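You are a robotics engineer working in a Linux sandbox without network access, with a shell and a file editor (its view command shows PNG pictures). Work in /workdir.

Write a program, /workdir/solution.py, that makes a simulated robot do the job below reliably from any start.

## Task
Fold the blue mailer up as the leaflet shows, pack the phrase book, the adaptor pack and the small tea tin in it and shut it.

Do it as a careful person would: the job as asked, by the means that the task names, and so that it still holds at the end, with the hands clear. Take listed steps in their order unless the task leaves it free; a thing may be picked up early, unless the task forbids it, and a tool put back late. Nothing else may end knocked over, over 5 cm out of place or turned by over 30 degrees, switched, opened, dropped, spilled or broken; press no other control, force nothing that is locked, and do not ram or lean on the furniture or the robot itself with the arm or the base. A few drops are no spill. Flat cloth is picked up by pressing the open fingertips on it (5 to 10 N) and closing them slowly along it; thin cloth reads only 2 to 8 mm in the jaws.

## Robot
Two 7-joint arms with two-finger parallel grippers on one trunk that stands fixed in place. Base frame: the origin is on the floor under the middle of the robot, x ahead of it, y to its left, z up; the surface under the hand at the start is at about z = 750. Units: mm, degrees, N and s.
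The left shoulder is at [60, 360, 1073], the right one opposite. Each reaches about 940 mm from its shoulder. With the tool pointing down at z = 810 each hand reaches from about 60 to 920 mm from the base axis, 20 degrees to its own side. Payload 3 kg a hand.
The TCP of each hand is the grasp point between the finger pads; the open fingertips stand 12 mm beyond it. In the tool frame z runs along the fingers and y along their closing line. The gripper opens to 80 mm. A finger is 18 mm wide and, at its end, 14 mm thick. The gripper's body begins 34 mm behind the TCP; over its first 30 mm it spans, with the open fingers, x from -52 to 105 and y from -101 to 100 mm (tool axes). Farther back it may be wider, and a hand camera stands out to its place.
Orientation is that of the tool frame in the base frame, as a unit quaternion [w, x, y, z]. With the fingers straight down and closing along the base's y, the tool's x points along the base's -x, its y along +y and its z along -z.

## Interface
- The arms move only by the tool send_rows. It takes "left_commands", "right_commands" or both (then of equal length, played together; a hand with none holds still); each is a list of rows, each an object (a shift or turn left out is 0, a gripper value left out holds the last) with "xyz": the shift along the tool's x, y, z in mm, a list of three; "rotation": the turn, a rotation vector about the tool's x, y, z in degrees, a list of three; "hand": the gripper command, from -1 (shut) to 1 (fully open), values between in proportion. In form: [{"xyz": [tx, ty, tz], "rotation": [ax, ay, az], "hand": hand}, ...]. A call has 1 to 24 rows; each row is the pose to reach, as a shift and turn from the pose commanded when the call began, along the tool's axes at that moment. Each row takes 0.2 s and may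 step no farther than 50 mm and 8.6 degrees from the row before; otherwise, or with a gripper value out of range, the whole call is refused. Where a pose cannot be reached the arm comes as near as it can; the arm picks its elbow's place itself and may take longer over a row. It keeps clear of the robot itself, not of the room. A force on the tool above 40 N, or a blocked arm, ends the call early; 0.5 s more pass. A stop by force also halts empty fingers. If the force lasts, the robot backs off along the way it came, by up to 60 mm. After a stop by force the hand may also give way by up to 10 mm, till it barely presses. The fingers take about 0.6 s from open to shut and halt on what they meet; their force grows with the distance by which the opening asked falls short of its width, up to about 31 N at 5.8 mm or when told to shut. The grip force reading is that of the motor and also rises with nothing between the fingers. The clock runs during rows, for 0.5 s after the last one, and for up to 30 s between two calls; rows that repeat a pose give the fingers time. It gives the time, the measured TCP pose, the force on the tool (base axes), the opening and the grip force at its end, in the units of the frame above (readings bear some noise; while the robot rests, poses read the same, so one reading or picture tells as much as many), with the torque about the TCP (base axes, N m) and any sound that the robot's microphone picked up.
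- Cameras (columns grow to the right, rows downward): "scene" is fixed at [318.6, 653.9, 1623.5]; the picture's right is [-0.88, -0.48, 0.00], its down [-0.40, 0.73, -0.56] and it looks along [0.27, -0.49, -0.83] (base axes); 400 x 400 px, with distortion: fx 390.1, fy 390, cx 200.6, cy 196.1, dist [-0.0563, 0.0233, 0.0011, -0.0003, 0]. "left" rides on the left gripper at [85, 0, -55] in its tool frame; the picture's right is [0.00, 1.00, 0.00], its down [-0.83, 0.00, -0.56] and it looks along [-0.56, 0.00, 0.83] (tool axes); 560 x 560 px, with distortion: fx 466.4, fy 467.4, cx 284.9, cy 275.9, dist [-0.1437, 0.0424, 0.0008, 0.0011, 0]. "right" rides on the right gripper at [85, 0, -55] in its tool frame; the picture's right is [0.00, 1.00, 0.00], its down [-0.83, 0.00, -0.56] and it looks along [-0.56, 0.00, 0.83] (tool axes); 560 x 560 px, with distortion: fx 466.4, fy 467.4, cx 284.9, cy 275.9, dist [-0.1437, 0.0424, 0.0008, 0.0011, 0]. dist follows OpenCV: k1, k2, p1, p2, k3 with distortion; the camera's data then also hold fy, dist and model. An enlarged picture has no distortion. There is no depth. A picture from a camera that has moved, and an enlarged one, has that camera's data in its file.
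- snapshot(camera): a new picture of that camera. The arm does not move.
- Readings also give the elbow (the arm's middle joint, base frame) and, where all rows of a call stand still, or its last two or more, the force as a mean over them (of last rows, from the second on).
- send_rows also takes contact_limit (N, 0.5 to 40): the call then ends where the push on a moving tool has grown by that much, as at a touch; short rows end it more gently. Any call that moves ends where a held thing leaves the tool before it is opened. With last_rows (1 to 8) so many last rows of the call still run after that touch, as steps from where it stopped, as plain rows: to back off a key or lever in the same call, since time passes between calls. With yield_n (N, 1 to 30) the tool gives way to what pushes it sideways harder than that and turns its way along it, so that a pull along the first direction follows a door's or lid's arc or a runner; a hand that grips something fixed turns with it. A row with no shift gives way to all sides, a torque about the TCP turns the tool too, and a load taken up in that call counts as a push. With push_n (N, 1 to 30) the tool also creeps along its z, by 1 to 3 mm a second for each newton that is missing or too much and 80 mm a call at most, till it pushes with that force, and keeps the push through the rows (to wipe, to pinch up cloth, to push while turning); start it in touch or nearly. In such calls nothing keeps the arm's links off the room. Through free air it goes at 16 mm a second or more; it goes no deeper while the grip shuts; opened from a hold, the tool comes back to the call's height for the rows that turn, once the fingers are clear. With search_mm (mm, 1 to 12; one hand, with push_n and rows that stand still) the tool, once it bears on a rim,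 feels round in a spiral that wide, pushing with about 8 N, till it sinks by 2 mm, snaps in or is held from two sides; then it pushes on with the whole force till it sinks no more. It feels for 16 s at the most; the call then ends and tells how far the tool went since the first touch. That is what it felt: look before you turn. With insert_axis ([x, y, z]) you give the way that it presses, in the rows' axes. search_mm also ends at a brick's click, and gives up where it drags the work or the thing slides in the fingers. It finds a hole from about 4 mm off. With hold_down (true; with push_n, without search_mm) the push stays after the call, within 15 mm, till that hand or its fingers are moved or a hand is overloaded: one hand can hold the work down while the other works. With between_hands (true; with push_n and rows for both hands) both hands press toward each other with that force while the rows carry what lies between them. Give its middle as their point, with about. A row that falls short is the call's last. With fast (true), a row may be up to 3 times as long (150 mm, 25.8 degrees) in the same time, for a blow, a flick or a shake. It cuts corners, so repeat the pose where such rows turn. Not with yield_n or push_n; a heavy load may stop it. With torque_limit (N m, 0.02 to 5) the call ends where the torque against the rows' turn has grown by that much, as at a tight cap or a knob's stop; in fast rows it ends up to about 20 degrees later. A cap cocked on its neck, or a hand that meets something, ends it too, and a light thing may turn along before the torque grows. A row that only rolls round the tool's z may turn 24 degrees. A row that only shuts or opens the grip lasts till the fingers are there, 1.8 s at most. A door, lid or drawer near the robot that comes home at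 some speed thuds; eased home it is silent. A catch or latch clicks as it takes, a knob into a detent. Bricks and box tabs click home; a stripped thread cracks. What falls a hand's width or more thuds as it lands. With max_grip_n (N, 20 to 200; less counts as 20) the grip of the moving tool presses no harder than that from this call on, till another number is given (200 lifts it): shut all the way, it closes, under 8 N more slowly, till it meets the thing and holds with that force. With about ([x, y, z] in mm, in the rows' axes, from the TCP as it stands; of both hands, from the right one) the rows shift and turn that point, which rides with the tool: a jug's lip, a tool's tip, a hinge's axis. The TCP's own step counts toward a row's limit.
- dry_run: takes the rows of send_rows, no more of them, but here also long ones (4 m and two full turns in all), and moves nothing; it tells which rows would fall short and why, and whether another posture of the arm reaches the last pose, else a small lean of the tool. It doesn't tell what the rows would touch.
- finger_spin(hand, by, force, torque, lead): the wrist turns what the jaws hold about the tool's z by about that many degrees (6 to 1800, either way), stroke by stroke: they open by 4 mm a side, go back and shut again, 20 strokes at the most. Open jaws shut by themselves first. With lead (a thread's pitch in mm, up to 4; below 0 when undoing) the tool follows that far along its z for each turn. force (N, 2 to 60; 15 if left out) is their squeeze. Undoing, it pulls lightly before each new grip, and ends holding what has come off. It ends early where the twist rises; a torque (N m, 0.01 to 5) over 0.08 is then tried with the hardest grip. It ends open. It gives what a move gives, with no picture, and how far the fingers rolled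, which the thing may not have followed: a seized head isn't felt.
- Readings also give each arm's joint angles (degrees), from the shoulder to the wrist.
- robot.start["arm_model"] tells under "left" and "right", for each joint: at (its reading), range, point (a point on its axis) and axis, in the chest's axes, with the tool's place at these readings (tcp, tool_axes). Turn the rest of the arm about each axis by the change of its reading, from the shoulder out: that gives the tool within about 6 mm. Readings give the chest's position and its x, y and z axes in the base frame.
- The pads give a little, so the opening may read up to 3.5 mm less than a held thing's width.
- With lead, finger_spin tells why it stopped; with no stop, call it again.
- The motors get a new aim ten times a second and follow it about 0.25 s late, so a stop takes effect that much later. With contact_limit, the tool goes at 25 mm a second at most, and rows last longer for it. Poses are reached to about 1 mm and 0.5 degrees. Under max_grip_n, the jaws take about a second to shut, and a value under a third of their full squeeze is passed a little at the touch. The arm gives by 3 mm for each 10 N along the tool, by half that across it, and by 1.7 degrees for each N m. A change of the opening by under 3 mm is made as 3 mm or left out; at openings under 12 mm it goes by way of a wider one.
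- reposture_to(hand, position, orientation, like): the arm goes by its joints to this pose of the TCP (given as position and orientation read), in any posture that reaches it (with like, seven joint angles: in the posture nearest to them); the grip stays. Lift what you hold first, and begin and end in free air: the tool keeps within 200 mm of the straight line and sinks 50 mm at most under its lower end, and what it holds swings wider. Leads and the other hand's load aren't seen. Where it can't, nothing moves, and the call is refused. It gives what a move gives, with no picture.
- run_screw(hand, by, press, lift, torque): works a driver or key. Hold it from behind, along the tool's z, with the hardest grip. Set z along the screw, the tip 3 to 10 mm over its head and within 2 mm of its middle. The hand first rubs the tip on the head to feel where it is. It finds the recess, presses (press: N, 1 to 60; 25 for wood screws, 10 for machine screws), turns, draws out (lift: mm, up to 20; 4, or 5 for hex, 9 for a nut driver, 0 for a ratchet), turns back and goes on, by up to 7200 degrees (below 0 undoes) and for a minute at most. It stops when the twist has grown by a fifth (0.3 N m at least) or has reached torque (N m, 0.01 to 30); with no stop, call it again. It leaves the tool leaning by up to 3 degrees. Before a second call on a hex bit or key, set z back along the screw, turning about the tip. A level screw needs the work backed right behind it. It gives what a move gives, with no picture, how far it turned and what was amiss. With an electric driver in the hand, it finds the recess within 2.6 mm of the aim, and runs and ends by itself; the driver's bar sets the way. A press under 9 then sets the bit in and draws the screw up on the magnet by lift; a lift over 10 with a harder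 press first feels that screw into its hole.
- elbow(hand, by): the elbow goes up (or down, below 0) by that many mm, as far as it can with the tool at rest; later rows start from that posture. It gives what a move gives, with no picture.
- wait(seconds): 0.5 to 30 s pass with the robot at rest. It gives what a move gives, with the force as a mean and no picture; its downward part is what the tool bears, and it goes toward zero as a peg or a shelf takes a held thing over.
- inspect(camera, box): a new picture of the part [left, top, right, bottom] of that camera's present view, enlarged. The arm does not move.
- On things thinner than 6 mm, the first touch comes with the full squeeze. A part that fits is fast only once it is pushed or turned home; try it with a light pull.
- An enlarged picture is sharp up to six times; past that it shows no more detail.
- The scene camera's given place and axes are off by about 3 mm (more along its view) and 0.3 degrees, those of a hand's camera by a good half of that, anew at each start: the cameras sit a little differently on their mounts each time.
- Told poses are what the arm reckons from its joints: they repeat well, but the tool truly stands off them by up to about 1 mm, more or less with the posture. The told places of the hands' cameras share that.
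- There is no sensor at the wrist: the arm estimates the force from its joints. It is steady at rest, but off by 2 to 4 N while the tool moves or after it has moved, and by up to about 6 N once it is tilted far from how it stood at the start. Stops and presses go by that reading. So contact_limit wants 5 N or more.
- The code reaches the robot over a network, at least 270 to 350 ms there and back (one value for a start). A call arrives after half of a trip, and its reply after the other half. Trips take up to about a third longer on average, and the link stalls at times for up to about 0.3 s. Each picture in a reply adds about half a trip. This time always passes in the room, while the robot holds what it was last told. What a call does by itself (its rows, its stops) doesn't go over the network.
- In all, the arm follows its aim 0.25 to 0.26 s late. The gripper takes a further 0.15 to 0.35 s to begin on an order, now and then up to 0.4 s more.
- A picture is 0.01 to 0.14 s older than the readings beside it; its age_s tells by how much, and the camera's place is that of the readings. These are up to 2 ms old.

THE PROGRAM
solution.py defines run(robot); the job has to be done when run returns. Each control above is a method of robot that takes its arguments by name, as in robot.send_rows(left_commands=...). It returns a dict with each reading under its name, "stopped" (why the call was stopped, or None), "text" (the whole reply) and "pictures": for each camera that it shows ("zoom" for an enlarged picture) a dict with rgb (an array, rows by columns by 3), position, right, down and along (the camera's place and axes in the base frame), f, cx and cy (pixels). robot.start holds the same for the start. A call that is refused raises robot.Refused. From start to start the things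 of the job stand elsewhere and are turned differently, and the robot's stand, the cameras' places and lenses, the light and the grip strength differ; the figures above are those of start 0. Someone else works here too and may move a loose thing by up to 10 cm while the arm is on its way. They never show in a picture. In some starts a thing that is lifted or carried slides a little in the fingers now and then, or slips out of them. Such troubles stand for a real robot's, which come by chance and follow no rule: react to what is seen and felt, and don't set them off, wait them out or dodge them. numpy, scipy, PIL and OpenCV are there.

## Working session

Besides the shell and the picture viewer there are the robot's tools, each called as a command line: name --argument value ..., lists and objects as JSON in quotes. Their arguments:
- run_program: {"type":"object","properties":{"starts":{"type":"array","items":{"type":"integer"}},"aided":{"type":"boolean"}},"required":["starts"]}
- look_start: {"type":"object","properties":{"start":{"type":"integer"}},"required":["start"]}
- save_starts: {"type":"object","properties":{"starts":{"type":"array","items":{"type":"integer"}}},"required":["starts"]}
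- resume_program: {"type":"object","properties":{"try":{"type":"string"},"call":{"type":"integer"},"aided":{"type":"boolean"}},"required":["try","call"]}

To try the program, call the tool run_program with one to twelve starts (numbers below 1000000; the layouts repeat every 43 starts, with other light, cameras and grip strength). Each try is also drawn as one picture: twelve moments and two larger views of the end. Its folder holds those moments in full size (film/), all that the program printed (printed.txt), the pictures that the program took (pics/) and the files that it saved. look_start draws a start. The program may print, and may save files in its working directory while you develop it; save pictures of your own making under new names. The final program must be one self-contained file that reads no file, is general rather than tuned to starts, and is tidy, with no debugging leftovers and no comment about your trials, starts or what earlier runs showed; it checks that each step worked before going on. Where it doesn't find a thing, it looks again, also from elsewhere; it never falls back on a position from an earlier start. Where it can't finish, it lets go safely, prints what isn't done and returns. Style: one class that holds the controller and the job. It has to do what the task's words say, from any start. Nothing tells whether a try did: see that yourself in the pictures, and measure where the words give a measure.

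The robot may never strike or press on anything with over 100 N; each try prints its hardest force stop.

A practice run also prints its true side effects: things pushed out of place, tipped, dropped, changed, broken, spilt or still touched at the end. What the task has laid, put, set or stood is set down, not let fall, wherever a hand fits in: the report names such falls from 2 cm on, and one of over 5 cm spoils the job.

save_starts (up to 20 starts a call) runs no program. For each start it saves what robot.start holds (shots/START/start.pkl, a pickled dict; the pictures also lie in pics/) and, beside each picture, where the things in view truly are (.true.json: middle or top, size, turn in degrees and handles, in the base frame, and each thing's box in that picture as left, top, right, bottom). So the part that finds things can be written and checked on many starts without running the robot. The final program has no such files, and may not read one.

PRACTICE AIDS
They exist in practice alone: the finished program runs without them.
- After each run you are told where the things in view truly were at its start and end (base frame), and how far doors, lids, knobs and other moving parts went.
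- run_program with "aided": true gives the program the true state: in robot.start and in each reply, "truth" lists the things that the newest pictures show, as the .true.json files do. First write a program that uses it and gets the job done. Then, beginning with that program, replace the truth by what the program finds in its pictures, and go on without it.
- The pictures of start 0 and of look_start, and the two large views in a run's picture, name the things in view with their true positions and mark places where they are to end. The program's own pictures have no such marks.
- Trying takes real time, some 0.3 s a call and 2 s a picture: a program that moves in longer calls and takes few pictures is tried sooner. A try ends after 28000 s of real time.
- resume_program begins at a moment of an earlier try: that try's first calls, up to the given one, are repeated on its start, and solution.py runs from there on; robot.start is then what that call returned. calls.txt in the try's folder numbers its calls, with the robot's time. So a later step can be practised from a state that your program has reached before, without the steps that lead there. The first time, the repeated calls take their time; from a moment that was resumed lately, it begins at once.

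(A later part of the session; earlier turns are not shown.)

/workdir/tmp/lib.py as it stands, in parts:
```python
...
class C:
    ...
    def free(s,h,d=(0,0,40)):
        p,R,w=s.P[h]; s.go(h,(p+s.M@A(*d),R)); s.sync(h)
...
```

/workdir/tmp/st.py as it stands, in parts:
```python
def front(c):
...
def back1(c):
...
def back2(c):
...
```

```bash
cd /workdir; ls; ls tmp; cat tmp/lib.py; cat tmp/st.py; cat tmp/e.py
```

```text
pics
runs
shots
solution.py
start0
tmp
dry.py
e.py
geo.py
kin.py
lay.py
lib.py
m.png
mk.sh
mos.py
o.png
sh.py
st.py
vis.py
import numpy as np, pickle
from scipy.spatial.transform import Rotation as Rot
from PIL import Image

def quat(q): return Rot.from_quat([q[1],q[2],q[3],q[0]]).as_matrix()
DOWN=np.diag([-1.,1,-1])
def rz(a): return Rot.from_euler('z',a,degrees=True).as_matrix()
def ry(a): return Rot.from_euler('y',a,degrees=True).as_matrix()
def rx(a): return Rot.from_euler('x',a,degrees=True).as_matrix()
def rv(R): return Rot.from_matrix(R).as_rotvec(degrees=True)
def vr(v): return Rot.from_rotvec(v,degrees=True).as_matrix()
A=lambda *a: np.array(a,float)
sin=lambda a: np.sin(np.radians(a))
cos=lambda a: np.cos(np.radians(a))
class C:
    def __init__(s,robot):
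        s.r=robot; s.last=robot.start; s.T={}
        s.P={}; s.sync('left'); s.sync('right'); s.n=0; s.only=None; s.log=[]; s.Q={}; s.dry=False; s.skip=()
        s.truth(robot.start)
    def sync(s,h):
        s.P[h]=(np.array(s.last[h+'_position']),quat(s.last[h+'_orientation']),s.last[h+'_width'])
    def truth(s,r=None):
        for t in (r or s.last).get('truth') or []: s.T[t['name'].replace('blue mailer ','')]=t
        if 'blue mailer' in s.T:
            m=s.T['blue mailer']; s.o=A(m['centre'][0],m['centre'][1],750); s.M=rz(m['yaw'])
    def path(s,h,way,step=40,rstep=8):
        p0,R0,w0=s.P[h]; out=[]
        sg=1 if h=='left' else -1
        def az(p,R):
            v=np.cross(R[:,2],A(0,0,-1)); n=np.linalg.norm(v)
            x=vr(v/max(n,1e-9)*np.degrees(np.arctan2(n,-R[2,2])))@R[:,0]
            cut=np.degrees(np.arctan2(p[1]-sg*360,p[0]-60))-sg*45
            return (np.degrees(np.arctan2(x[1],x[0]))-cut)%360+cut
        a0,a1=az(p0,R0),az(*way[0][:2])
        if abs(a1-a0)>150:
            way=[(p0+(np.array(way[0][0])-p0)*f,rz(a0+(a1-a0)*f-180)@DOWN) for f in (1/3,2/3)]+list(way)
        for q in way:
            p,R=np.array(q[0],float),q[1]; w=q[2] if len(q)>2 and q[2] is not None else None; v=rv(R0.T@R)
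            n=int(max(1,np.ceil(np.linalg.norm(p-p0)/step),np.ceil(np.linalg.norm(v)/rstep)))
            out+=[(p0+(p-p0)*i/n,R0@vr(v*i/n),None if w is None else w0+(w-w0)*i/n) for i in range(1,n+1)]
            p0,R0,w0=p,R,w0 if w is None else w
        return out
    def go(s,h,*way,w=None,step=40,rstep=8,tag='',soft=False,**kw):
        poses=s.path(h,way,step,rstep)
        while poses:
            ch,poses=poses[:24],poses[24:]
            pa,Ra,wa=s.P[h]; rows=[]
            for q,Q,v in ch:
                r=dict(xyz=list(Ra.T@(q-pa)),rotation=list(rv(Ra.T@Q)))
                v=w if w is not None else v
                if v is not None: r['hand']=float(np.clip(v/40-1,-1,1)); wa=v
                rows.append(r)
            s.last=s.r.send_rows(**{h+'_commands':rows},**kw)
            s.P[h]=(ch[-1][0],ch[-1][1],wa)
            if s.last['stopped']:
                print('STOP',s.last['stopped'][:100]); s.sync(h)
                if not soft: s.rep(h,'stop'); raise SystemExit
                break
            if 'short by' in s.last['text'] or 'out of reach' in s.last['text']: s.sync(h); s.rep(h,'SHORT'); raise SystemExit
        if tag or s.last['stopped'] or 'short' in s.last['text']: s.rep(h,tag)
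        return s.last
    def grip(s,h,w,tag='',n=1,**kw):
        return s.go(h,*[s.P[h][:2]]*n,w=w,tag=tag,**kw)
    def rep(s,h,tag=''):
        L=s.last; f=lambda v:','.join('%.1f'%x for x in v); g=lambda v:','.join('%.0f'%x for x in v)
        o='right' if h=='left' else 'left'
        p=np.array(L[h+'_position']); R=quat(L[h+'_orientation'])
        e=p-s.P[h][0]
        T={t['name'].replace('blue mailer ',''):t for t in L.get('truth') or []}
        m=T.get('blue mailer'); oF=s.M.T@np.array(L[o+'_wrist_force'])
        s.Q=getattr(s,'Q',{}); s.Q.update({''.join(w[0] for w in k.split()):t['now'] for k,t in T.items() if 'now' in t})
        if m:
            Mm=rz(m['yaw']); om=A(m['centre'][0],m['centre'][1],750)
            s.log.append((tag,dict(s.Q),[(Mm.T@(np.array(L[k+'_position'])-om),Mm.T@quat(L[k+'_orientation']),L[k+'_width']) for k in ('left','right')])); pickle.dump(s.log,open('log.pkl','wb'))
        print(f"{tag} {h[0]}",'e',g(s.M.T@e),'r',g(s.M.T@rv(R@s.P[h][1].T)),'F',g(s.M.T@np.array(L[h+'_wrist_force'])),'w%.1f g%.0f'%(L[h+'_width'],L[h+'_grasp_force']),*(('oF',g(oF)) if np.linalg.norm(oF)>3 else ()),*[l[:150] for l in L['text'].split('\n') if 'sound' in l or 'short' in l or 'heard' in l],
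          '|',*((g(s.M.T@(np.array(m['centre'])-s.o)),'%.0f'%m['yaw'],m['tilt']) if m else ()),' '.join(f"{''.join(w[0] for w in k.split())}={t['now']:.0f}" for k,t in sorted(T.items()) if abs(t.get('now',0))>1.5 and (s.only is None or ''.join(w[0] for w in k.split()) in s.only)))
    def press(s,h,n,rows=3,hold=True):
        s.last=s.r.send_rows(**{h+'_commands':[{}]*rows},push_n=n,hold_down=hold); s.sync(h); s.rep(h,'press')
    def wait(s,h,t=.5,tag='wait'):
        s.last=s.r.wait(seconds=t); s.rep(h,tag)
    def keep(s,name,pic):
        Image.fromarray(pic['rgb']).save(name+'.png'); pickle.dump(pic,open(name+'.pkl','wb'))
    def snap(s,cam,name=None):
        r=s.r.snapshot(camera=cam); s.truth(r); s.last={**s.last,'truth':r['truth']}
        if name: s.keep(name,r['pictures'][cam])
        return r
    def over(s,h,name=None,y=40):
        R=s.tool(-90)@ry(-34).T
        R=ry(34)@DOWN
        s.go(h,(s.W(0,y,340)+A(20,0,0),R),w=80)
        r=s.snap(h,name); print('joints seen',sum('now' in t for t in r['truth']))
    def pt(s,h,pt):
        L=s.last; s.truth(); m=s.T['blue mailer']
        return np.round(rz(m['yaw']).T@(np.array(L[h+'_position'])+quat(L[h+'_orientation'])@A(*pt)-A(m['centre'][0],m['centre'][1],750)),1)
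    def W(s,x,y,z): return s.o+s.M@A(x,y,z)
    def tool(s,cam,lean=0,side=0):
        """orientation in mailer frame: cam = azimuth of camera side; lean>0 leans toward the camera"""
        return s.M@rz(cam)@ry(lean)@rx(side)@np.diag([1.,-1,-1])
    def at(s,x,y,z,R,pt=(0,0,12),w=None):
        return (s.W(x,y,z)-R@A(*pt),R,w)
    def ang(s,n):
        for t in s.last.get('truth') or []:
            if t['name']=='blue mailer '+n: return t['now']
    def drag(s,h,X,Y,yaw,N=7,cam=90,y=20,lean=15):
        s.truth(); T=lambda: s.tool(cam,lean); z=2.5+8*sin(lean)
        s.go(h,s.at(0,y,60,T()),s.at(0,y,16,T()),w=80); s.go(h,s.at(0,y,z-N/2.1,T()),step=4,tag='dragpress')
        o0=s.o.copy(); y0=np.degrees(np.arctan2(s.M[1,0],s.M[0,0])); way=[]
        n=int(max(np.linalg.norm(A(X,Y,750)-o0)/10,abs(yaw-y0)/4))+1
        for f in np.linspace(0,1,n+1)[1:]:
            s.o=o0+(A(X,Y,750)-o0)*f; s.M=rz(y0+(yaw-y0)*f); way.append(s.at(0,y,z-N/2.1,T()))
        s.go(h,*way,tag='drag'); s.go(h,s.at(0,y,30,T()),tag='dragged'); s.truth()
    def free(s,h,d=(0,0,40)):
        p,R,w=s.P[h]; s.go(h,(p+s.M@A(*d),R)); s.sync(h)
    def hold(s,h,x,y,R,N=20,top=80,w=30,only=False):
        pt=min([(5,k*(w/2+14.5),8) for k in (1,-1)],key=lambda p:(R@A(*p))[2]); H=lambda z:s.at(x,y,z+6.9 if z>0 or not s.dry else 7,R,pt)
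        s.go(h,H(top),H(12),w=w); f0=s.last[h+'_wrist_force'][2]
        if only: return
        s.go(h,H(3),H(-1),H(-3),H(-5),step=6)
        d=s.last[h+'_position'][2]-s.P[h][0][2]; k=np.clip((s.last[h+'_wrist_force'][2]-f0)/max(d,.1),1.8,3.5)
        s.go(h,H(-5+d-N/k),step=3,tag='hold')
    def see(s,h,tag='see',cams=('scene',)):
        for cam in cams: s.last={**s.last,'truth':s.r.snapshot(camera=cam)['truth']}; s.rep(h,tag)
    def expect(s,skip=None,**q):
        if s.dry: s.Q.update(q)
        if skip is not None: s.skip=skip.split()
def front(c):
    h='right'; g='left'; X=-10
    Rl=c.tool(180,0,1.5); F=(0,46.5,12)
    c.hold(g,X-15,12,c.tool(90,22,10),only=True); c.go(h,c.at(X-15,-122,80,Rl,F),c.at(X-15,-122,15,Rl,F),w=64)
    c.hold(g,X-15,12,c.tool(90,22,10),top=12); c.truth(); c.snap('scene')
    c.go(h,c.at(X-15,-120,.6,Rl,F),step=4); d=6
    c.go(h,c.at(X-15,-113.5+d,.6,Rl,F),step=3,tag='push')
    arc=lambda a,r=57-d: c.at(X-15,-56.5-r*cos(a),.6+r*sin(a)+min(a/10,1)*1.5,Rl,F)
    c.go(h,*[arc(b) for b in np.linspace(0,60,16)[1:]],tag='a60'); c.wait(h,1)
    p,R,w=c.P[h]; c.go(h,(p+c.M@A(0,-10,10),R),(p+c.M@A(0,-40,20),R),tag='off'); c.truth(); c.expect(fw=28,skip='fw')
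    R=c.tool(-90,22,0); u=R[:,2]
    def push(a):
        r=57 if a<68 else 43
        p,_,_=c.at(45,-56.5-r*cos(a)-1.5*sin(a),1.45+r*sin(a)-1.5*cos(a),R,(-8.5,0,np.interp(a,(68,135),(9,11))))
        return (p+u*(12 if a<68 else 0),R)
    c.go(h,(push(18)[0]+c.M@A(0,-15,25),R),(push(18)[0]+c.M@A(0,-10,0),R),w=0)
    for a0,a1 in ((18,45),(50,90),(95,137)): c.go(h,*[push(b) for b in np.linspace(a0,a1,7)],tag='p%d'%a1)
    c.wait(h,4)
    c.go(h,*[push(b) for b in np.linspace(130,70,5)],c.at(45,-120,100,R),tag='rel'); c.expect(fw=81,skip='')
    c.go(g,c.at(X,12,80,c.tool(90,22,10)),c.at(0,200,200,c.tool(180)))
def back1(c):
    h='left'; g='right'; c.truth()
    Rl=c.tool(180,0,-1.5); F=(0,-14.5,12)
    c.go(h,c.at(0,288,80,Rl,F),c.at(0,288,15,Rl,F),w=0)
    c.hold(g,0,-7,c.tool(-90,10,10),top=110); c.truth()
    c.go(h,c.at(0,286,.6,Rl,F),step=4); d=5
    c.go(h,c.at(0,278-d,.6,Rl,F),step=3,tag='push')
    def arc(l):
        b=min(l*.5,4); t=min(l*.37,9)
        v=59*A(cos(b),sin(b))+109.5*A(cos(b+l),sin(b+l))+53*A(cos(b+l+t),sin(b+l+t)); v*=1-d/np.linalg.norm(v)
        return c.at(0,56.5+v[0],.6+v[1],Rl,F)
    c.go(h,*[arc(b) for b in np.linspace(0,44,20)[1:]],tag='l44'); c.wait(h,1)
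    c.go(h,*[arc(b) for b in (38,32,26,20)],c.at(0,310,70,Rl,F),tag='off'); c.see(h); c.expect(l=22,skip='tf')
def back2(c):
    h='left'; c.truth(); l=c.Q['l']; D=lambda a:A(cos(a),sin(a)); B=A(56.5,1.45)
    def grip(P,t,r=36,w=None):
        v=P+r*D(t); return c.at(0,v[0],v[1],c.tool(180,0,90-t),(0,0,0),w)
    P=B+59*D(0)+109.5*D(l); E=P+53*D(l+1); e=45
    c.go(h,grip(E,e,45),w=36); c.go(h,grip(E+4*D(e+90),e,-14),step=15,tag='fork')
    c.grip(h,0,'pinch',max_grip_n=200); print(c.pt(h,(0,0,0)))
    def taut(a,t,r): return grip(B+r*D(a),t,39)
    c.go(h,taut(14,45,170),taut(14,45,170),tag='taut'); print(c.pt(h,(0,0,0)))
    for a,t in ((30,25),(45,32),(65,52)): c.expect(bw=0,l=0); c.go(h,taut(a,t,170),step=12,tag='r%d'%a)
    c.wait(h,2)
    c.go(h,*[taut(a,max(a+5,45),170) for a in (55,45,35,25,18)],tag='down')
    def link(b,l): return grip(B+59*D(b)+109.5*D(l),max(l,45),39)
    for b,l in ((40,4),(60,8),(90,18),(115,26),(130,30)): c.expect(bw=b,l=l-b,tf=max(l,45)-l); c.go(h,link(b,l),step=8,tag='b%d'%b)
    c.wait(h,4)
    c.go(h,link(110,32),link(90,34),link(78,34),step=12,tag='ret'); c.grip(h,30,'open')
    p,R,w=c.P[h]; c.go(h,(p-60*R[:,2],R),tag='out'); c.see(h)
def run(robot):
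    c=C(robot); c.free('left'); h='right'; g='left'; F=(0,46.5,12)
    c.rep=lambda *a,**k:None
    import builtins
    say=builtins.print; globals()['print']=lambda *a,**k:None
    c.go(g,c.at(-10,0,80,c.tool(90,22,10)),w=30); c.go(h,c.at(-25,-125,80,c.tool(180),F),w=64); c.snap('scene')
    def go(k,*a,**kw):
        r=c.go(k,*a,soft=True,**kw)
        if r['stopped']: raise ValueError(r['stopped'][11:17]+r['stopped'].split('limit at')[1][:5])
    J=lambda:np.array(c.last['left_joint angles'])
    for i in range(3):
      for name,x,y,dz,lean,side,push in (('table',0,305,-2.9,22,10,0),('card',-25,12,0,22,10,0),('push',-25,12,0,22,10,1),('push5,20',-25,12,0,5,18,1)):
        c.truth(); Rh=c.tool(90,lean,side); Rl=c.tool(180,0,1.5); o0=c.o.copy(); w=30
        pt=min([(5,k*(w/2+14.5),8) for k in (1,-1)],key=lambda p:(Rh@A(*p))[2]); H=lambda z:c.at(x,y,z+6.9+dz,Rh,pt); st='hold'; f=None; p0=0; j=0
        arc=lambda a,r=51: c.at(-25,-56.5-r*cos(a),.6+r*sin(a)+min(a/10,1)*1.5,Rl,F)
        try:
            go(h,c.at(-25,-122,15,Rl,F),c.at(-25,-120,4,Rl,F),c.at(-25,-120,.7 if push else 10,Rl,F))
            go(g,H(15)); go(g,H(3),H(0),H(-4),H(-7),step=4); f=np.round(c.last['left_wrist_force']); j=J(); p0=np.array(c.last['left_position']); c.truth(); st='move'
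            if push: go(h,arc(0),*[arc(a) for a in (2,5,8,11,14,17,17,17,17,17,17,17)],step=3); st='back'; f2=np.round(c.last['left_wrist_force']); go(h,arc(8),c.at(-25,-122,8,Rl,F))
            else:
                go(h,c.at(-25,-125,60,Rl,F),c.at(100,-300,200,Rl,F),c.at(-25,-125,60,Rl,F),c.at(-25,-90,60,Rl,F)); f2=np.round(c.last['left_wrist_force']); go(h,c.at(-25,-125,40,Rl,F))
            out='ok %s'%f2
        except ValueError as e:
            out='STOP '+st+str(e); c.sync(h); c.sync(g); c.free(h,(0,-10,15))
        say(name,f,out,'dp',np.round(np.array(c.last['left_position'])-p0,1),'dj',np.round(J()-j,1)); c.go(g,H(25),soft=True)
    say(j)
```

```bash
cd /workdir; cat tmp/geo.py; cat tmp/dry.py; cat tmp/vis.py; cat tmp/mk.sh
```

```text
import numpy as np, cv2
from scipy.spatial.transform import Rotation as Rot
T=2.9
def mir(P): return [(-x,y) for x,y in P][::-1]
def sym(P): return P+mir(P)
PAN={'floor':(None,None,None,sym([(93,-56.5),(93,56.5)])),
 'fw':('floor',(0,-56.5),(-1,0),sym([(90,-113.5),(90,-56.5)])),
 'bw':('floor',(0,56.5),(1,0),sym([(90,56.5),(90,115.5)])),
 'l':('bw',(0,115.5),(1,0),sym([(83,115.5),(83,225)])),
 'tf':('l',(0,225),(1,0),sym([(77.5,225),(77.5,258),(75,268),(68,275),(58,278)]))}
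for s,n in ((1,'r'),(-1,'l')):
    m=lambda P:[(s*x,y) for x,y in P]
    ax=(0,-s)
    ear=[(90,59),(138.5,59),(142.5,63),(142.5,97),(118,110),(90,110)]
    PAN[n+'fe']=('fw',(s*90,0),ax,m([(x,-y) for x,y in ear]))
    PAN[n+'be']=('bw',(s*90,0),ax,m(ear))
    PAN[n+'ow']=('floor',(s*93,0),ax,m([(93,-56.5),(152,-56.5),(152,56.5),(93,56.5)]))
    PAN[n+'wt']=(n+'ow',(s*152,0),ax,m([(152,-55),(159,-55),(159,55),(152,55)]))
    PAN[n+'iw']=(n+'wt',(s*159,0),ax,m([(159,-53.5),(215,-50.5),(215,50.5),(159,53.5)]))
    PAN[n+'lw']=('l',(s*82,0),ax,m([(82,119),(100,125),(110,134),(131.5,164),(131.5,201),(82,219)]))
def frames(q):
    F={'floor':(np.eye(3),np.zeros(3))}
    for n,(par,hp,ax,_) in PAN.items():
        if par is None: continue
        r=Rot.from_rotvec(np.radians(q.get(n,0))*np.array([*ax,0.])).as_matrix(); h=np.array([*hp,T/2])
        R,t=F[par]; F[n]=(R@r,R@(h-r@h)+t)
    return F
def polys(q):
    F=frames(q)
    return {n:np.c_[np.array(PAN[n][3],float),np.full(len(PAN[n][3]),T/2)]@F[n][0].T+F[n][1] for n in PAN}
SAMP={}
for n,v in PAN.items():
    P=np.array(v[3],np.float32); g=np.stack(np.meshgrid(np.arange(P[:,0].min(),P[:,0].max(),4),np.arange(P[:,1].min(),P[:,1].max(),4)),-1).reshape(-1,2)
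    g=g[[cv2.pointPolygonTest(P,(float(x),float(y)),False)>0 for x,y in g]]
    e=np.concatenate([np.linspace(a,b,int(np.linalg.norm(a-b)/1.5)+2) for a,b in zip(P,np.roll(P,1,0))])
    g=np.r_[g,e]; SAMP[n]=np.c_[g,np.full(len(g),T/2)]
def boxes(w):
    B={'body':((-19,-101,-110),(19,101,-34)),'block':((-52,-17,-80),(-19,17,-45)),'cam':((70,-17,-80),(108,17,-48)),'wrist':((-42,-42,-260),(42,42,-110))}
    for s,n in ((1,'+'),(-1,'-')):
        for nm,t,z0,z1 in (('tip',14.5,-6,12),('mid',20,-14,-6),('up',25,-34,-14)):
            a,b=sorted((s*w/2,s*(w/2+t))); B[nm+n]=((-9,a,z0),(9,b,z1))
    return {k:(np.array(a,float),np.array(b,float)) for k,(a,b) in B.items()}
def sd(P,a,b):
    d=np.maximum(a-P,P-b); return np.linalg.norm(np.maximum(d,0),axis=1)+np.minimum(d.max(1),0)
def corners(a,b): return np.array([[(a,b)[i>>k&1][k] for k in range(3)] for i in range(8)])
def surf(a,b,n=7):
    g=np.stack(np.meshgrid(*[np.linspace(a[k],b[k],max(2,int((b[k]-a[k])/n))) for k in range(3)]),-1).reshape(-1,3)
    return g[((g==a)|(g==b)).any(1)]
def clear(q,hands,lim=12):
    """hands: list of (p,R,w) in the mailer frame; returns {(hand,part,other):distance} under lim"""
    F=frames(q); out={}
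    for i,(p,R,w) in enumerate(hands):
        B=boxes(w)
        for n in PAN:
            P=(SAMP[n]@F[n][0].T+F[n][1]-p)@R
            for k,(a,b) in B.items():
                d=sd(P,a,b).min()-T/2
                if d<lim: out[i,k,n]=d
        for k,(a,b) in B.items():
            d=(corners(a,b)@R.T+p)[:,2].min()
            if d<lim: out[i,k,'table']=d
        if i==0 and len(hands)>1:
            p2,R2,w2=hands[1]
            for k2,(a2,b2) in boxes(w2).items():
                P=(surf(a2,b2)@R2.T+p2-p)@R
                for k,(a,b) in B.items():
                    d=sd(P,a,b).min()
                    if d<lim: out[i,k,'o.'+k2]=d
    return out
def worst(states,lim=10):
    W={}
    for j,(q,hands) in enumerate(states):
        for k,d in clear(q,hands,lim).items():
            if k not in W or d<W[k][0]: W[k]=(d,j)
    return ' '.join(f'{k[0]}{k[1]}/{k[2]}:{d:.0f}@{j}' for k,(d,j) in sorted(W.items()))
def draw(q,hands,az=-60,el=25,S=400,sc=.9,c=(0,20,80)):
    a,e=np.radians([az,el]); v=np.array([np.cos(a)*np.cos(e),np.sin(a)*np.cos(e),np.sin(e)]); r=np.cross([0,0,1],v); r/=np.linalg.norm(r); u=np.cross(v,r)
    faces=[(P,(200,120,60) if n[-1] not in 'e' else (90,170,200)) for n,P in polys(q).items()]
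    for i,(p,R,w) in enumerate(hands):
        for k,(a_,b_) in boxes(w).items():
            C=corners(a_,b_)@R.T+p
            for f in ((0,1,3,2),(4,5,7,6),(0,1,5,4),(2,3,7,6),(0,2,6,4),(1,3,7,5)): faces.append((C[list(f)],((120,200,120),(130,130,230))[i]))
    im=np.full((S,S,3),255,np.uint8); zb=np.full((S,S),-1e9); Y,X=np.mgrid[:S,:S]
    for P,col in faces:
        P=P-np.array(c); uv=np.c_[P@r*sc+S/2,S/2-P@u*sc]; d=P@v
        n=np.cross(P[1]-P[0],P[2]-P[0]); n/=np.linalg.norm(n)+1e-9
        m=np.zeros((S,S),np.uint8); pts=[np.round(uv*8).astype(np.int32)]; cv2.fillPoly(m,pts,1,shift=3); cv2.polylines(m,pts,True,2,1,shift=3)
        k=np.linalg.lstsq(np.c_[uv,np.ones(len(uv))],d,rcond=None)[0]; z=np.clip(k[0]*X+k[1]*Y+k[2],d.min(),d.max())+(m==2)*.7
        ok=(m>0)&(z>zb); zb[ok]=z[ok]; im[ok]=np.array(col)*(.6+.4*abs(n@np.array([.3,-.4,.86]))); im[ok&(m==2)]=0
    return im
"""offline check of tmp/e.py: clearances (hand-hand, table, panels as set in c.Q by c.expect) and reach"""
import sys,pickle,io,contextlib; sys.path.insert(0,'/workdir/tmp')
import numpy as np, geo, kin
from scipy.spatial.transform import Rotation as Rot
kw={a.split('=')[0]:eval(a.split('=',1)[1]) for a in sys.argv[1:]}
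X,Y,YAW=kw.get('at',(440,190,0))
G={}; exec(open('/workdir/solution.py').read(),G)
st=pickle.load(open('/workdir/shots/18/start.pkl','rb'))
def seg(a,b,c,d):
    t=np.linspace(0,1,12)[:,None]; return np.linalg.norm((a+(b-a)*t)[:,None]-(c+(d-c)*t)[None],axis=2).min()
class Fake:
    Refused=Exception
    def __init__(s):
        s.arm={h:kin.Arm(st,h) for h in ('left','right')}; s.q={h:s.arm[h].q0.copy() for h in s.arm}
        s.P={h:[np.array(st[h+'_position']),G['quat'](st[h+'_orientation']),80.] for h in s.arm}; s.start=s.rd(); s.W={}; s.c=None; s.t=0; s.ims=[]
    def rd(s):
        L={'stopped':None,'text':'','pictures':{},'truth':[] if hasattr(s,'start') else [dict(name='blue mailer',centre=[X,Y,751],yaw=YAW,tilt=0)]}
        for h,(p,R,w) in s.P.items():
            x,y,z,q=Rot.from_matrix(R).as_quat(); L.update({h+'_position':list(p),h+'_orientation':[q,x,y,z],h+'_width':w,h+'_wrist_force':[0,0,0],h+'_grasp_force':0})
        return L
    def note(s,k,v,j):
        if k not in s.W or v<s.W[k][0]: s.W[k]=(v,j)
    def send_rows(s,left_commands=None,right_commands=None,**k):
        rows={h:r for h,r in (('left',left_commands),('right',right_commands)) if r}; P0={h:list(s.P[h]) for h in rows}; c=s.c
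        n=len(next(iter(rows.values()))); s.t+=.85+.2*n
        for j in range(n):
            for h,r in rows.items():
                p,R,w=P0[h]; r=r[j]; s.P[h]=[p+R@np.array(r.get('xyz',(0,0,0.))),R@G['vr'](r.get('rotation',(0,0,0.))),(r['hand']+1)*40 if 'hand' in r else s.P[h][2]]
                s.q[h],e=s.arm[h].ik(*s.P[h][:2],s.q[h],it=25); lim=s.arm[h].lim; m=np.degrees(np.minimum(s.q[h]-lim[:,0],lim[:,1]-s.q[h]))
                if e>2: s.note(h[0]+'REACH',-e,j)
                if m.min()<4: s.note(h[0]+'J%d'%(m.argmin()+1),m.min(),j)
            J={h:s.arm[h].fk(s.q[h])[2] for h in s.arm}
            ch={h:[J[h][3],J[h][5],s.P[h][0]-s.P[h][1][:,2]*110] for h in s.arm}
            d=min(seg(*ch['left'][a:a+2],*ch['right'][b:b+2]) for a in (0,1) for b in (0,1))
            if d<125: s.note('arms',d,j)
            H=[(c.M.T@(p-c.o),c.M.T@R,w) for p,R,w in s.P.values()]
            for k_,d in geo.clear(c.Q,H,kw.get('lim',8)).items():
                if k_[1][:3]=='tip' and k_[2][:2]!='o.' and not kw.get('tips'): continue
                if k_[2] in c.skip or ('lr'[k_[0]] not in [h[0] for h in rows] and k_[2][:2]!='o.' and not kw.get('both',1)): continue
                s.note('lr'[k_[0]]+'.'+k_[1]+'/'+k_[2],d,j)
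        s.H=H
        return s.rd()
    def wait(s,seconds): s.t+=seconds+.35; return s.rd()
    def snapshot(s,camera): return s.rd()
F=Fake(); C=G['C']; init=C.__init__
def ini(s,r): init(s,r); F.c=s; s.dry=True
def rep(s,h,tag=''):
    if F.W: sys.stderr.write(tag+': '+' '.join(f'{k}:{v:.0f}@{j}' for k,(v,j) in sorted(F.W.items()))+'\n')
    F.W={}
    if tag in kw.get('draw',()): F.ims.append(geo.draw(s.Q,F.H,**kw.get('view',{})))
C.__init__=ini; C.rep=rep
with contextlib.redirect_stdout(io.StringIO()): G['run'](F)
rep(F.c,'','end'); print('time %.0f'%F.t)
if F.ims: geo.cv2.imwrite('/workdir/tmp/o.png',np.hstack(F.ims))
import numpy as np, cv2, pickle, json
from PIL import Image
def project(pic,P):
    P=np.asarray(P,float); d=P-np.asarray(pic['position'])
    z=d@np.asarray(pic['along']); x=d@np.asarray(pic['right'])/z; y=d@np.asarray(pic['down'])/z
    k=pic.get('dist')
    if k is not None:
        r2=x*x+y*y; f=1+k[0]*r2+k[1]*r2*r2+k[4]*r2**3
        x,y=x*f+2*k[2]*x*y+k[3]*(r2+2*x*x), y*f+k[2]*(r2+2*y*y)+2*k[3]*x*y
    return np.stack([pic['f']*x+pic['cx'],pic.get('fy',pic['f'])*y+pic['cy']],-1)
def ortho(pic,c,yaw,xr,yr,s,z=753):
    a=np.radians(yaw); ex=np.array([np.cos(a),np.sin(a),0]); ey=np.array([-np.sin(a),np.cos(a),0])
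    X,Y=np.meshgrid(np.arange(xr[0],xr[1],1/s),np.arange(yr[1],yr[0],-1/s))
    P=np.array([c[0],c[1],z])+X[...,None]*ex+Y[...,None]*ey
    uv=project(pic,P).astype(np.float32)
    return cv2.remap(pic['rgb'],uv[...,0],uv[...,1],cv2.INTER_CUBIC), (uv[...,0]>=0)&(uv[...,1]>=0)&(uv[...,0]<pic['rgb'].shape[1]-1)&(uv[...,1]<pic['rgb'].shape[0]-1)
cd /workdir; cat tmp/lib.py tmp/st.py tmp/e.py > solution.py
```

```bash
cd /workdir; ls pics start0/pics runs | head -80; cat runs/042_start18/printed.txt | head -30
```

```text
pics:

runs:
003_start19
004_start19
005_start19
006_start19
007_start19
008_start19
009_start27
010_start27
011_start27
012_start27
013_start27
014_start27
015_start27
016_start27
017_start27
018_start27
019_start27
020_start27
021_start27
022_start18
023_start18
024_start18
025_start19
026_start18
027_start18
028_start18
029_start18
030_start18
031_start18
032_start18
033_start18
034_start18
035_start18
036_start18
037_start18
038_start18
039_start18
040_start18
041_start18
042_start18

start0/pics:
000_left.json
000_left.png
000_right.json
000_right.png
000_scene.json
000_scene.png
table [-8. -6. 27.] ok [-7. -7. 28.] dp [-0.1  0.1  0. ] dj [ 0.   0.   0.   0.1 -0.1  0.  -0.1]
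card [-2. -6. 23.] ok [-2. -2. 26.] dp [ 0.1  0.  -0.1] dj [ 0.2  0.   0.   0.   0.  -0.2  0.1]
push [-3. -5. 24.] ok [-1.  0. 24.] dp [ 0.9  1.2 -0.2] dj [ 0.1 -0.1 -0.2  0.   0.  -0.1  0.1]
push5,20 [-4. -4. 16.] ok [-2.  1. 14.] dp [1.4 1.1 0.1] dj [ 0.1  0.  -0.3 -0.1 -0.2 -0.1  0.3]
table [-7. -6. 24.] ok [-6. -6. 24.] dp [0.  0.1 0. ] dj [-0.1 -0.1  0.   0.  -0.1  0.1  0. ]
card [-6. -2. 21.] ok [-6. -3. 22.] dp [0. 0. 0.] dj [0. 0. 0. 0. 0. 0. 0.]
push [-7. -2. 23.] ok [-3.  1. 21.] dp [1.2 1.4 0. ] dj [ 0.   0.  -0.1 -0.1  0.  -0.2  0. ]
push5,20 [-6. -2. 22.] ok [-2.  2. 16.] dp [1.5 0.5 0.3] dj [ 0.4 -0.1 -0.4  0.  -0.3 -0.1  0.7]
table [-7. -6. 22.] ok [-7. -6. 22.] dp [ 0.1  0.1 -0.1] dj [ 0.   0.   0.   0.   0.  -0.1 -0.1]
card [-7. -0. 22.] ok [-6. -1. 21.] dp [0.1 0.  0. ] dj [-0.1  0.   0.1  0.   0.   0.   0. ]
push [-5. -2. 20.] ok [-2.  1. 19.] dp [1.3 1.4 0.1] dj [-0.1  0.   0.   0.   0.  -0.3 -0.1]
push5,20 [-6.  0. 17.] ok [-1.  3. 13.] dp [1.8 0.9 0.4] dj [ 0.   0.  -0.2  0.  -0.1 -0.3  0.2]
[ -6.1  18.9  24.8 150.7   3.   27.8 -77.3]
```

View /workdir/start0/pics/000_scene.png

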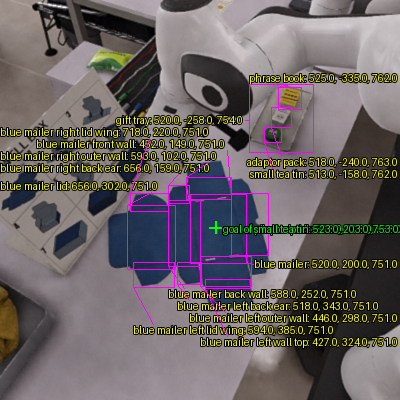

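```bash
cd /workdir; cat > tmp/e.py <<'EOF'
def run(robot):
    c=C(robot); c.free('left'); front(c); back1(c); back2(c)
EOF
sh tmp/mk.sh; python3 tmp/dry.py
```

```text
time 94b130: r.body/bw:7@0 r.body/l:7@0
ret: r.body/bw:7@0 r.body/l:7@0
open: r.body/bw:7@0 r.body/l:7@0
out: r.body/bw:7@0 r.body/l:7@0
```

resume_program --try "026_start18" --call 6 --aided true

```text
start 18: the program ran to its end; ended at 38 s after 13 calls; force stops 1, the hardest at 112 N; side effects: gift box is still touched; picture: runs/043_start18/film.png
truly, at the start (base frame, mm): blue mailer middle [481.0, 73.0, 751.0], turned 8.0 degrees; phrase book middle [441.0, -316.0, 762.0], turned 159.0 degrees; blue mailer inside top [480.0, 77.0, 753.0], turned 8.0 degrees; adaptor pack middle [480.0, -229.0, 763.0], turned 152.0 degrees; small tea tin middle [514.0, -154.0, 762.0], turned 156.0 degrees; gift tray middle [473.0, -245.0, 754.0], turned 156.0 degrees; blue mailer right back ear middle [583.0, 173.0, 751.0], turned to 0.0 degrees (shut 90.0, open 0.0); blue mailer back wall middle [469.0, 158.0, 751.0], turned to -0.0 degrees (shut 90.0, open 0.0); blue mailer right outer wall middle [602.0, 90.0, 751.0], turned to -0.0 degrees (shut 90.0, open 0.0); blue mailer right lid wing middle [559.0, 256.0, 751.0], turned to 0.0 degrees (shut 90.0, open 0.0); blue mailer right wall top middle [634.0, 95.0, 751.0], turned to 0.0 degrees (shut 90.0, open 0.0); blue mailer lid middle [457.0, 241.0, 751.0], turned to -0.0 degrees (shut 90.0, open 0.0); blue mailer right inner wall middle [666.0, 100.0, 751.0], turned to 0.0 degrees (shut 90.0, open 0.0); blue mailer right front ear middle [607.0, 6.0, 751.0], turned to -0.0 degrees (shut 90.0, open 0.0); blue mailer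 front wall middle [493.0, -12.0, 751.0], turned to 0.0 degrees (shut 90.0, open 0.0); leaflet middle [818.0, 230.0, 883.0], turned -90.0 degrees
truly, at the end (base frame, mm): blue mailer middle [440.0, 194.0, 751.0], turned 0.0 degrees; phrase book middle [441.0, -316.0, 762.0], turned 159.0 degrees; blue mailer inside top [440.0, 198.0, 753.0], turned 0.0 degrees; blue mailer front wall middle [439.0, 112.0, 765.0], turned to 27.8 degrees (shut 90.0, open 0.0); blue mailer left outer wall middle [318.0, 195.0, 752.0], turned to 0.1 degrees (shut 90.0, open 0.0); blue mailer right front ear middle [554.0, 112.0, 764.0], turned to 0.0 degrees (shut 90.0, open 0.0); blue mailer back wall middle [441.0, 279.0, 752.0], turned to 0.0 degrees (shut 90.0, open 0.0); blue mailer left front ear middle [325.0, 113.0, 764.0], turned to 0.0 degrees (shut 90.0, open 0.0); blue mailer right outer wall middle [563.0, 193.0, 752.0], turned to 0.1 degrees (shut 90.0, open 0.0); blue mailer lid middle [441.0, 363.0, 752.0], turned to -0.0 degrees (shut 90.0, open 0.0); blue mailer left lid wing middle [338.0, 365.0, 752.0], turned to 0.0 degrees (shut 90.0, open 0.0); blue mailer right wall top middle [595.0, 192.0, 752.0], turned to -0.0 degrees (shut 90.0, open 0.0); blue mailer right back ear middle [556.0, 277.0, 752.0], turned to 0.0 degrees (shut 90.0, open 0.0); blue mailer right inner wall middle [627.0, 192.0, 752.0], turned to -0.0 degrees (shut 90.0, open 0.0); blue mailer right lid wing middle [545.0, 363.0, 752.0], turned to 0.0 degrees (shut 90.0, open 0.0); blue mailer tuck flap middle [442.0, 443.0, 751.0], turned to 0.0 degrees (shut 90.0, open 0.0)
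truly, parts that move: blue mailer right back ear turns from 90 (shut) to 0 (open) degrees: 0 at the start, 0 to 0 on the way, 0 at the end; blue mailer back wall turns from 90 (shut) to 0 (open) degrees: -0 at the start, -0 to -0 on the way, 0 at the end; blue mailer right outer wall turns from 90 (shut) to 0 (open) degrees: -0 at the start, -0 to 0.1 on the way, 0.1 at the end; blue mailer right lid wing turns from 90 (shut) to 0 (open) degrees: 0 at the start, 0 to 0 on the way, 0 at the end; blue mailer right wall top turns from 90 (shut) to 0 (open) degrees: 0 at the start, 0 to 0 on the way, -0 at the end; blue mailer lid turns from 90 (shut) to 0 (open) degrees: -0 at the start, -0 to -0 on the way, -0 at the end; blue mailer right inner wall turns from 90 (shut) to 0 (open) degrees: 0 at the start, 0 to 0 on the way, -0 at the end; blue mailer right front ear turns from 90 (shut) to 0 (open) degrees: -0 at the start, -0 to -0 on the way, 0 at the end
hold l e 0,0,6 r 0,-1,-0 F -6,0,22 w28.4 g0 | 0,0,1 0 0 
push r e 0,-4,0 r -0,0,-0 F 1,-9,2 w62.6 g0 oF -4,3,20 | 1,2,1 -1 0 
a60 r e 0,-3,2 r 0,0,-0 F 0,-10,6 w62.6 g0 oF -3,3,20 | 2,2,1 -1 0 fw=56
wait r e 0,-3,3 r 0,0,-0 F 0,-9,6 w62.6 g0 oF -3,4,20 | 2,2,1 -1 0 fw=57
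off r e -1,-0,-0 r 0,0,-0 F 2,-0,0 w63.9 g0 oF -4,4,21 | 2,2,1 -1 0 fw=28
STOP stopped in row 13 (right hand): the force on the tool passed its limit at 112 N (the readings are fr
stop r e 0,0,0 r 0,0,0 F 2,-2,0 w0.0 g0 oF -1,1,3 | -0,1,1 0 0 fw=28
```

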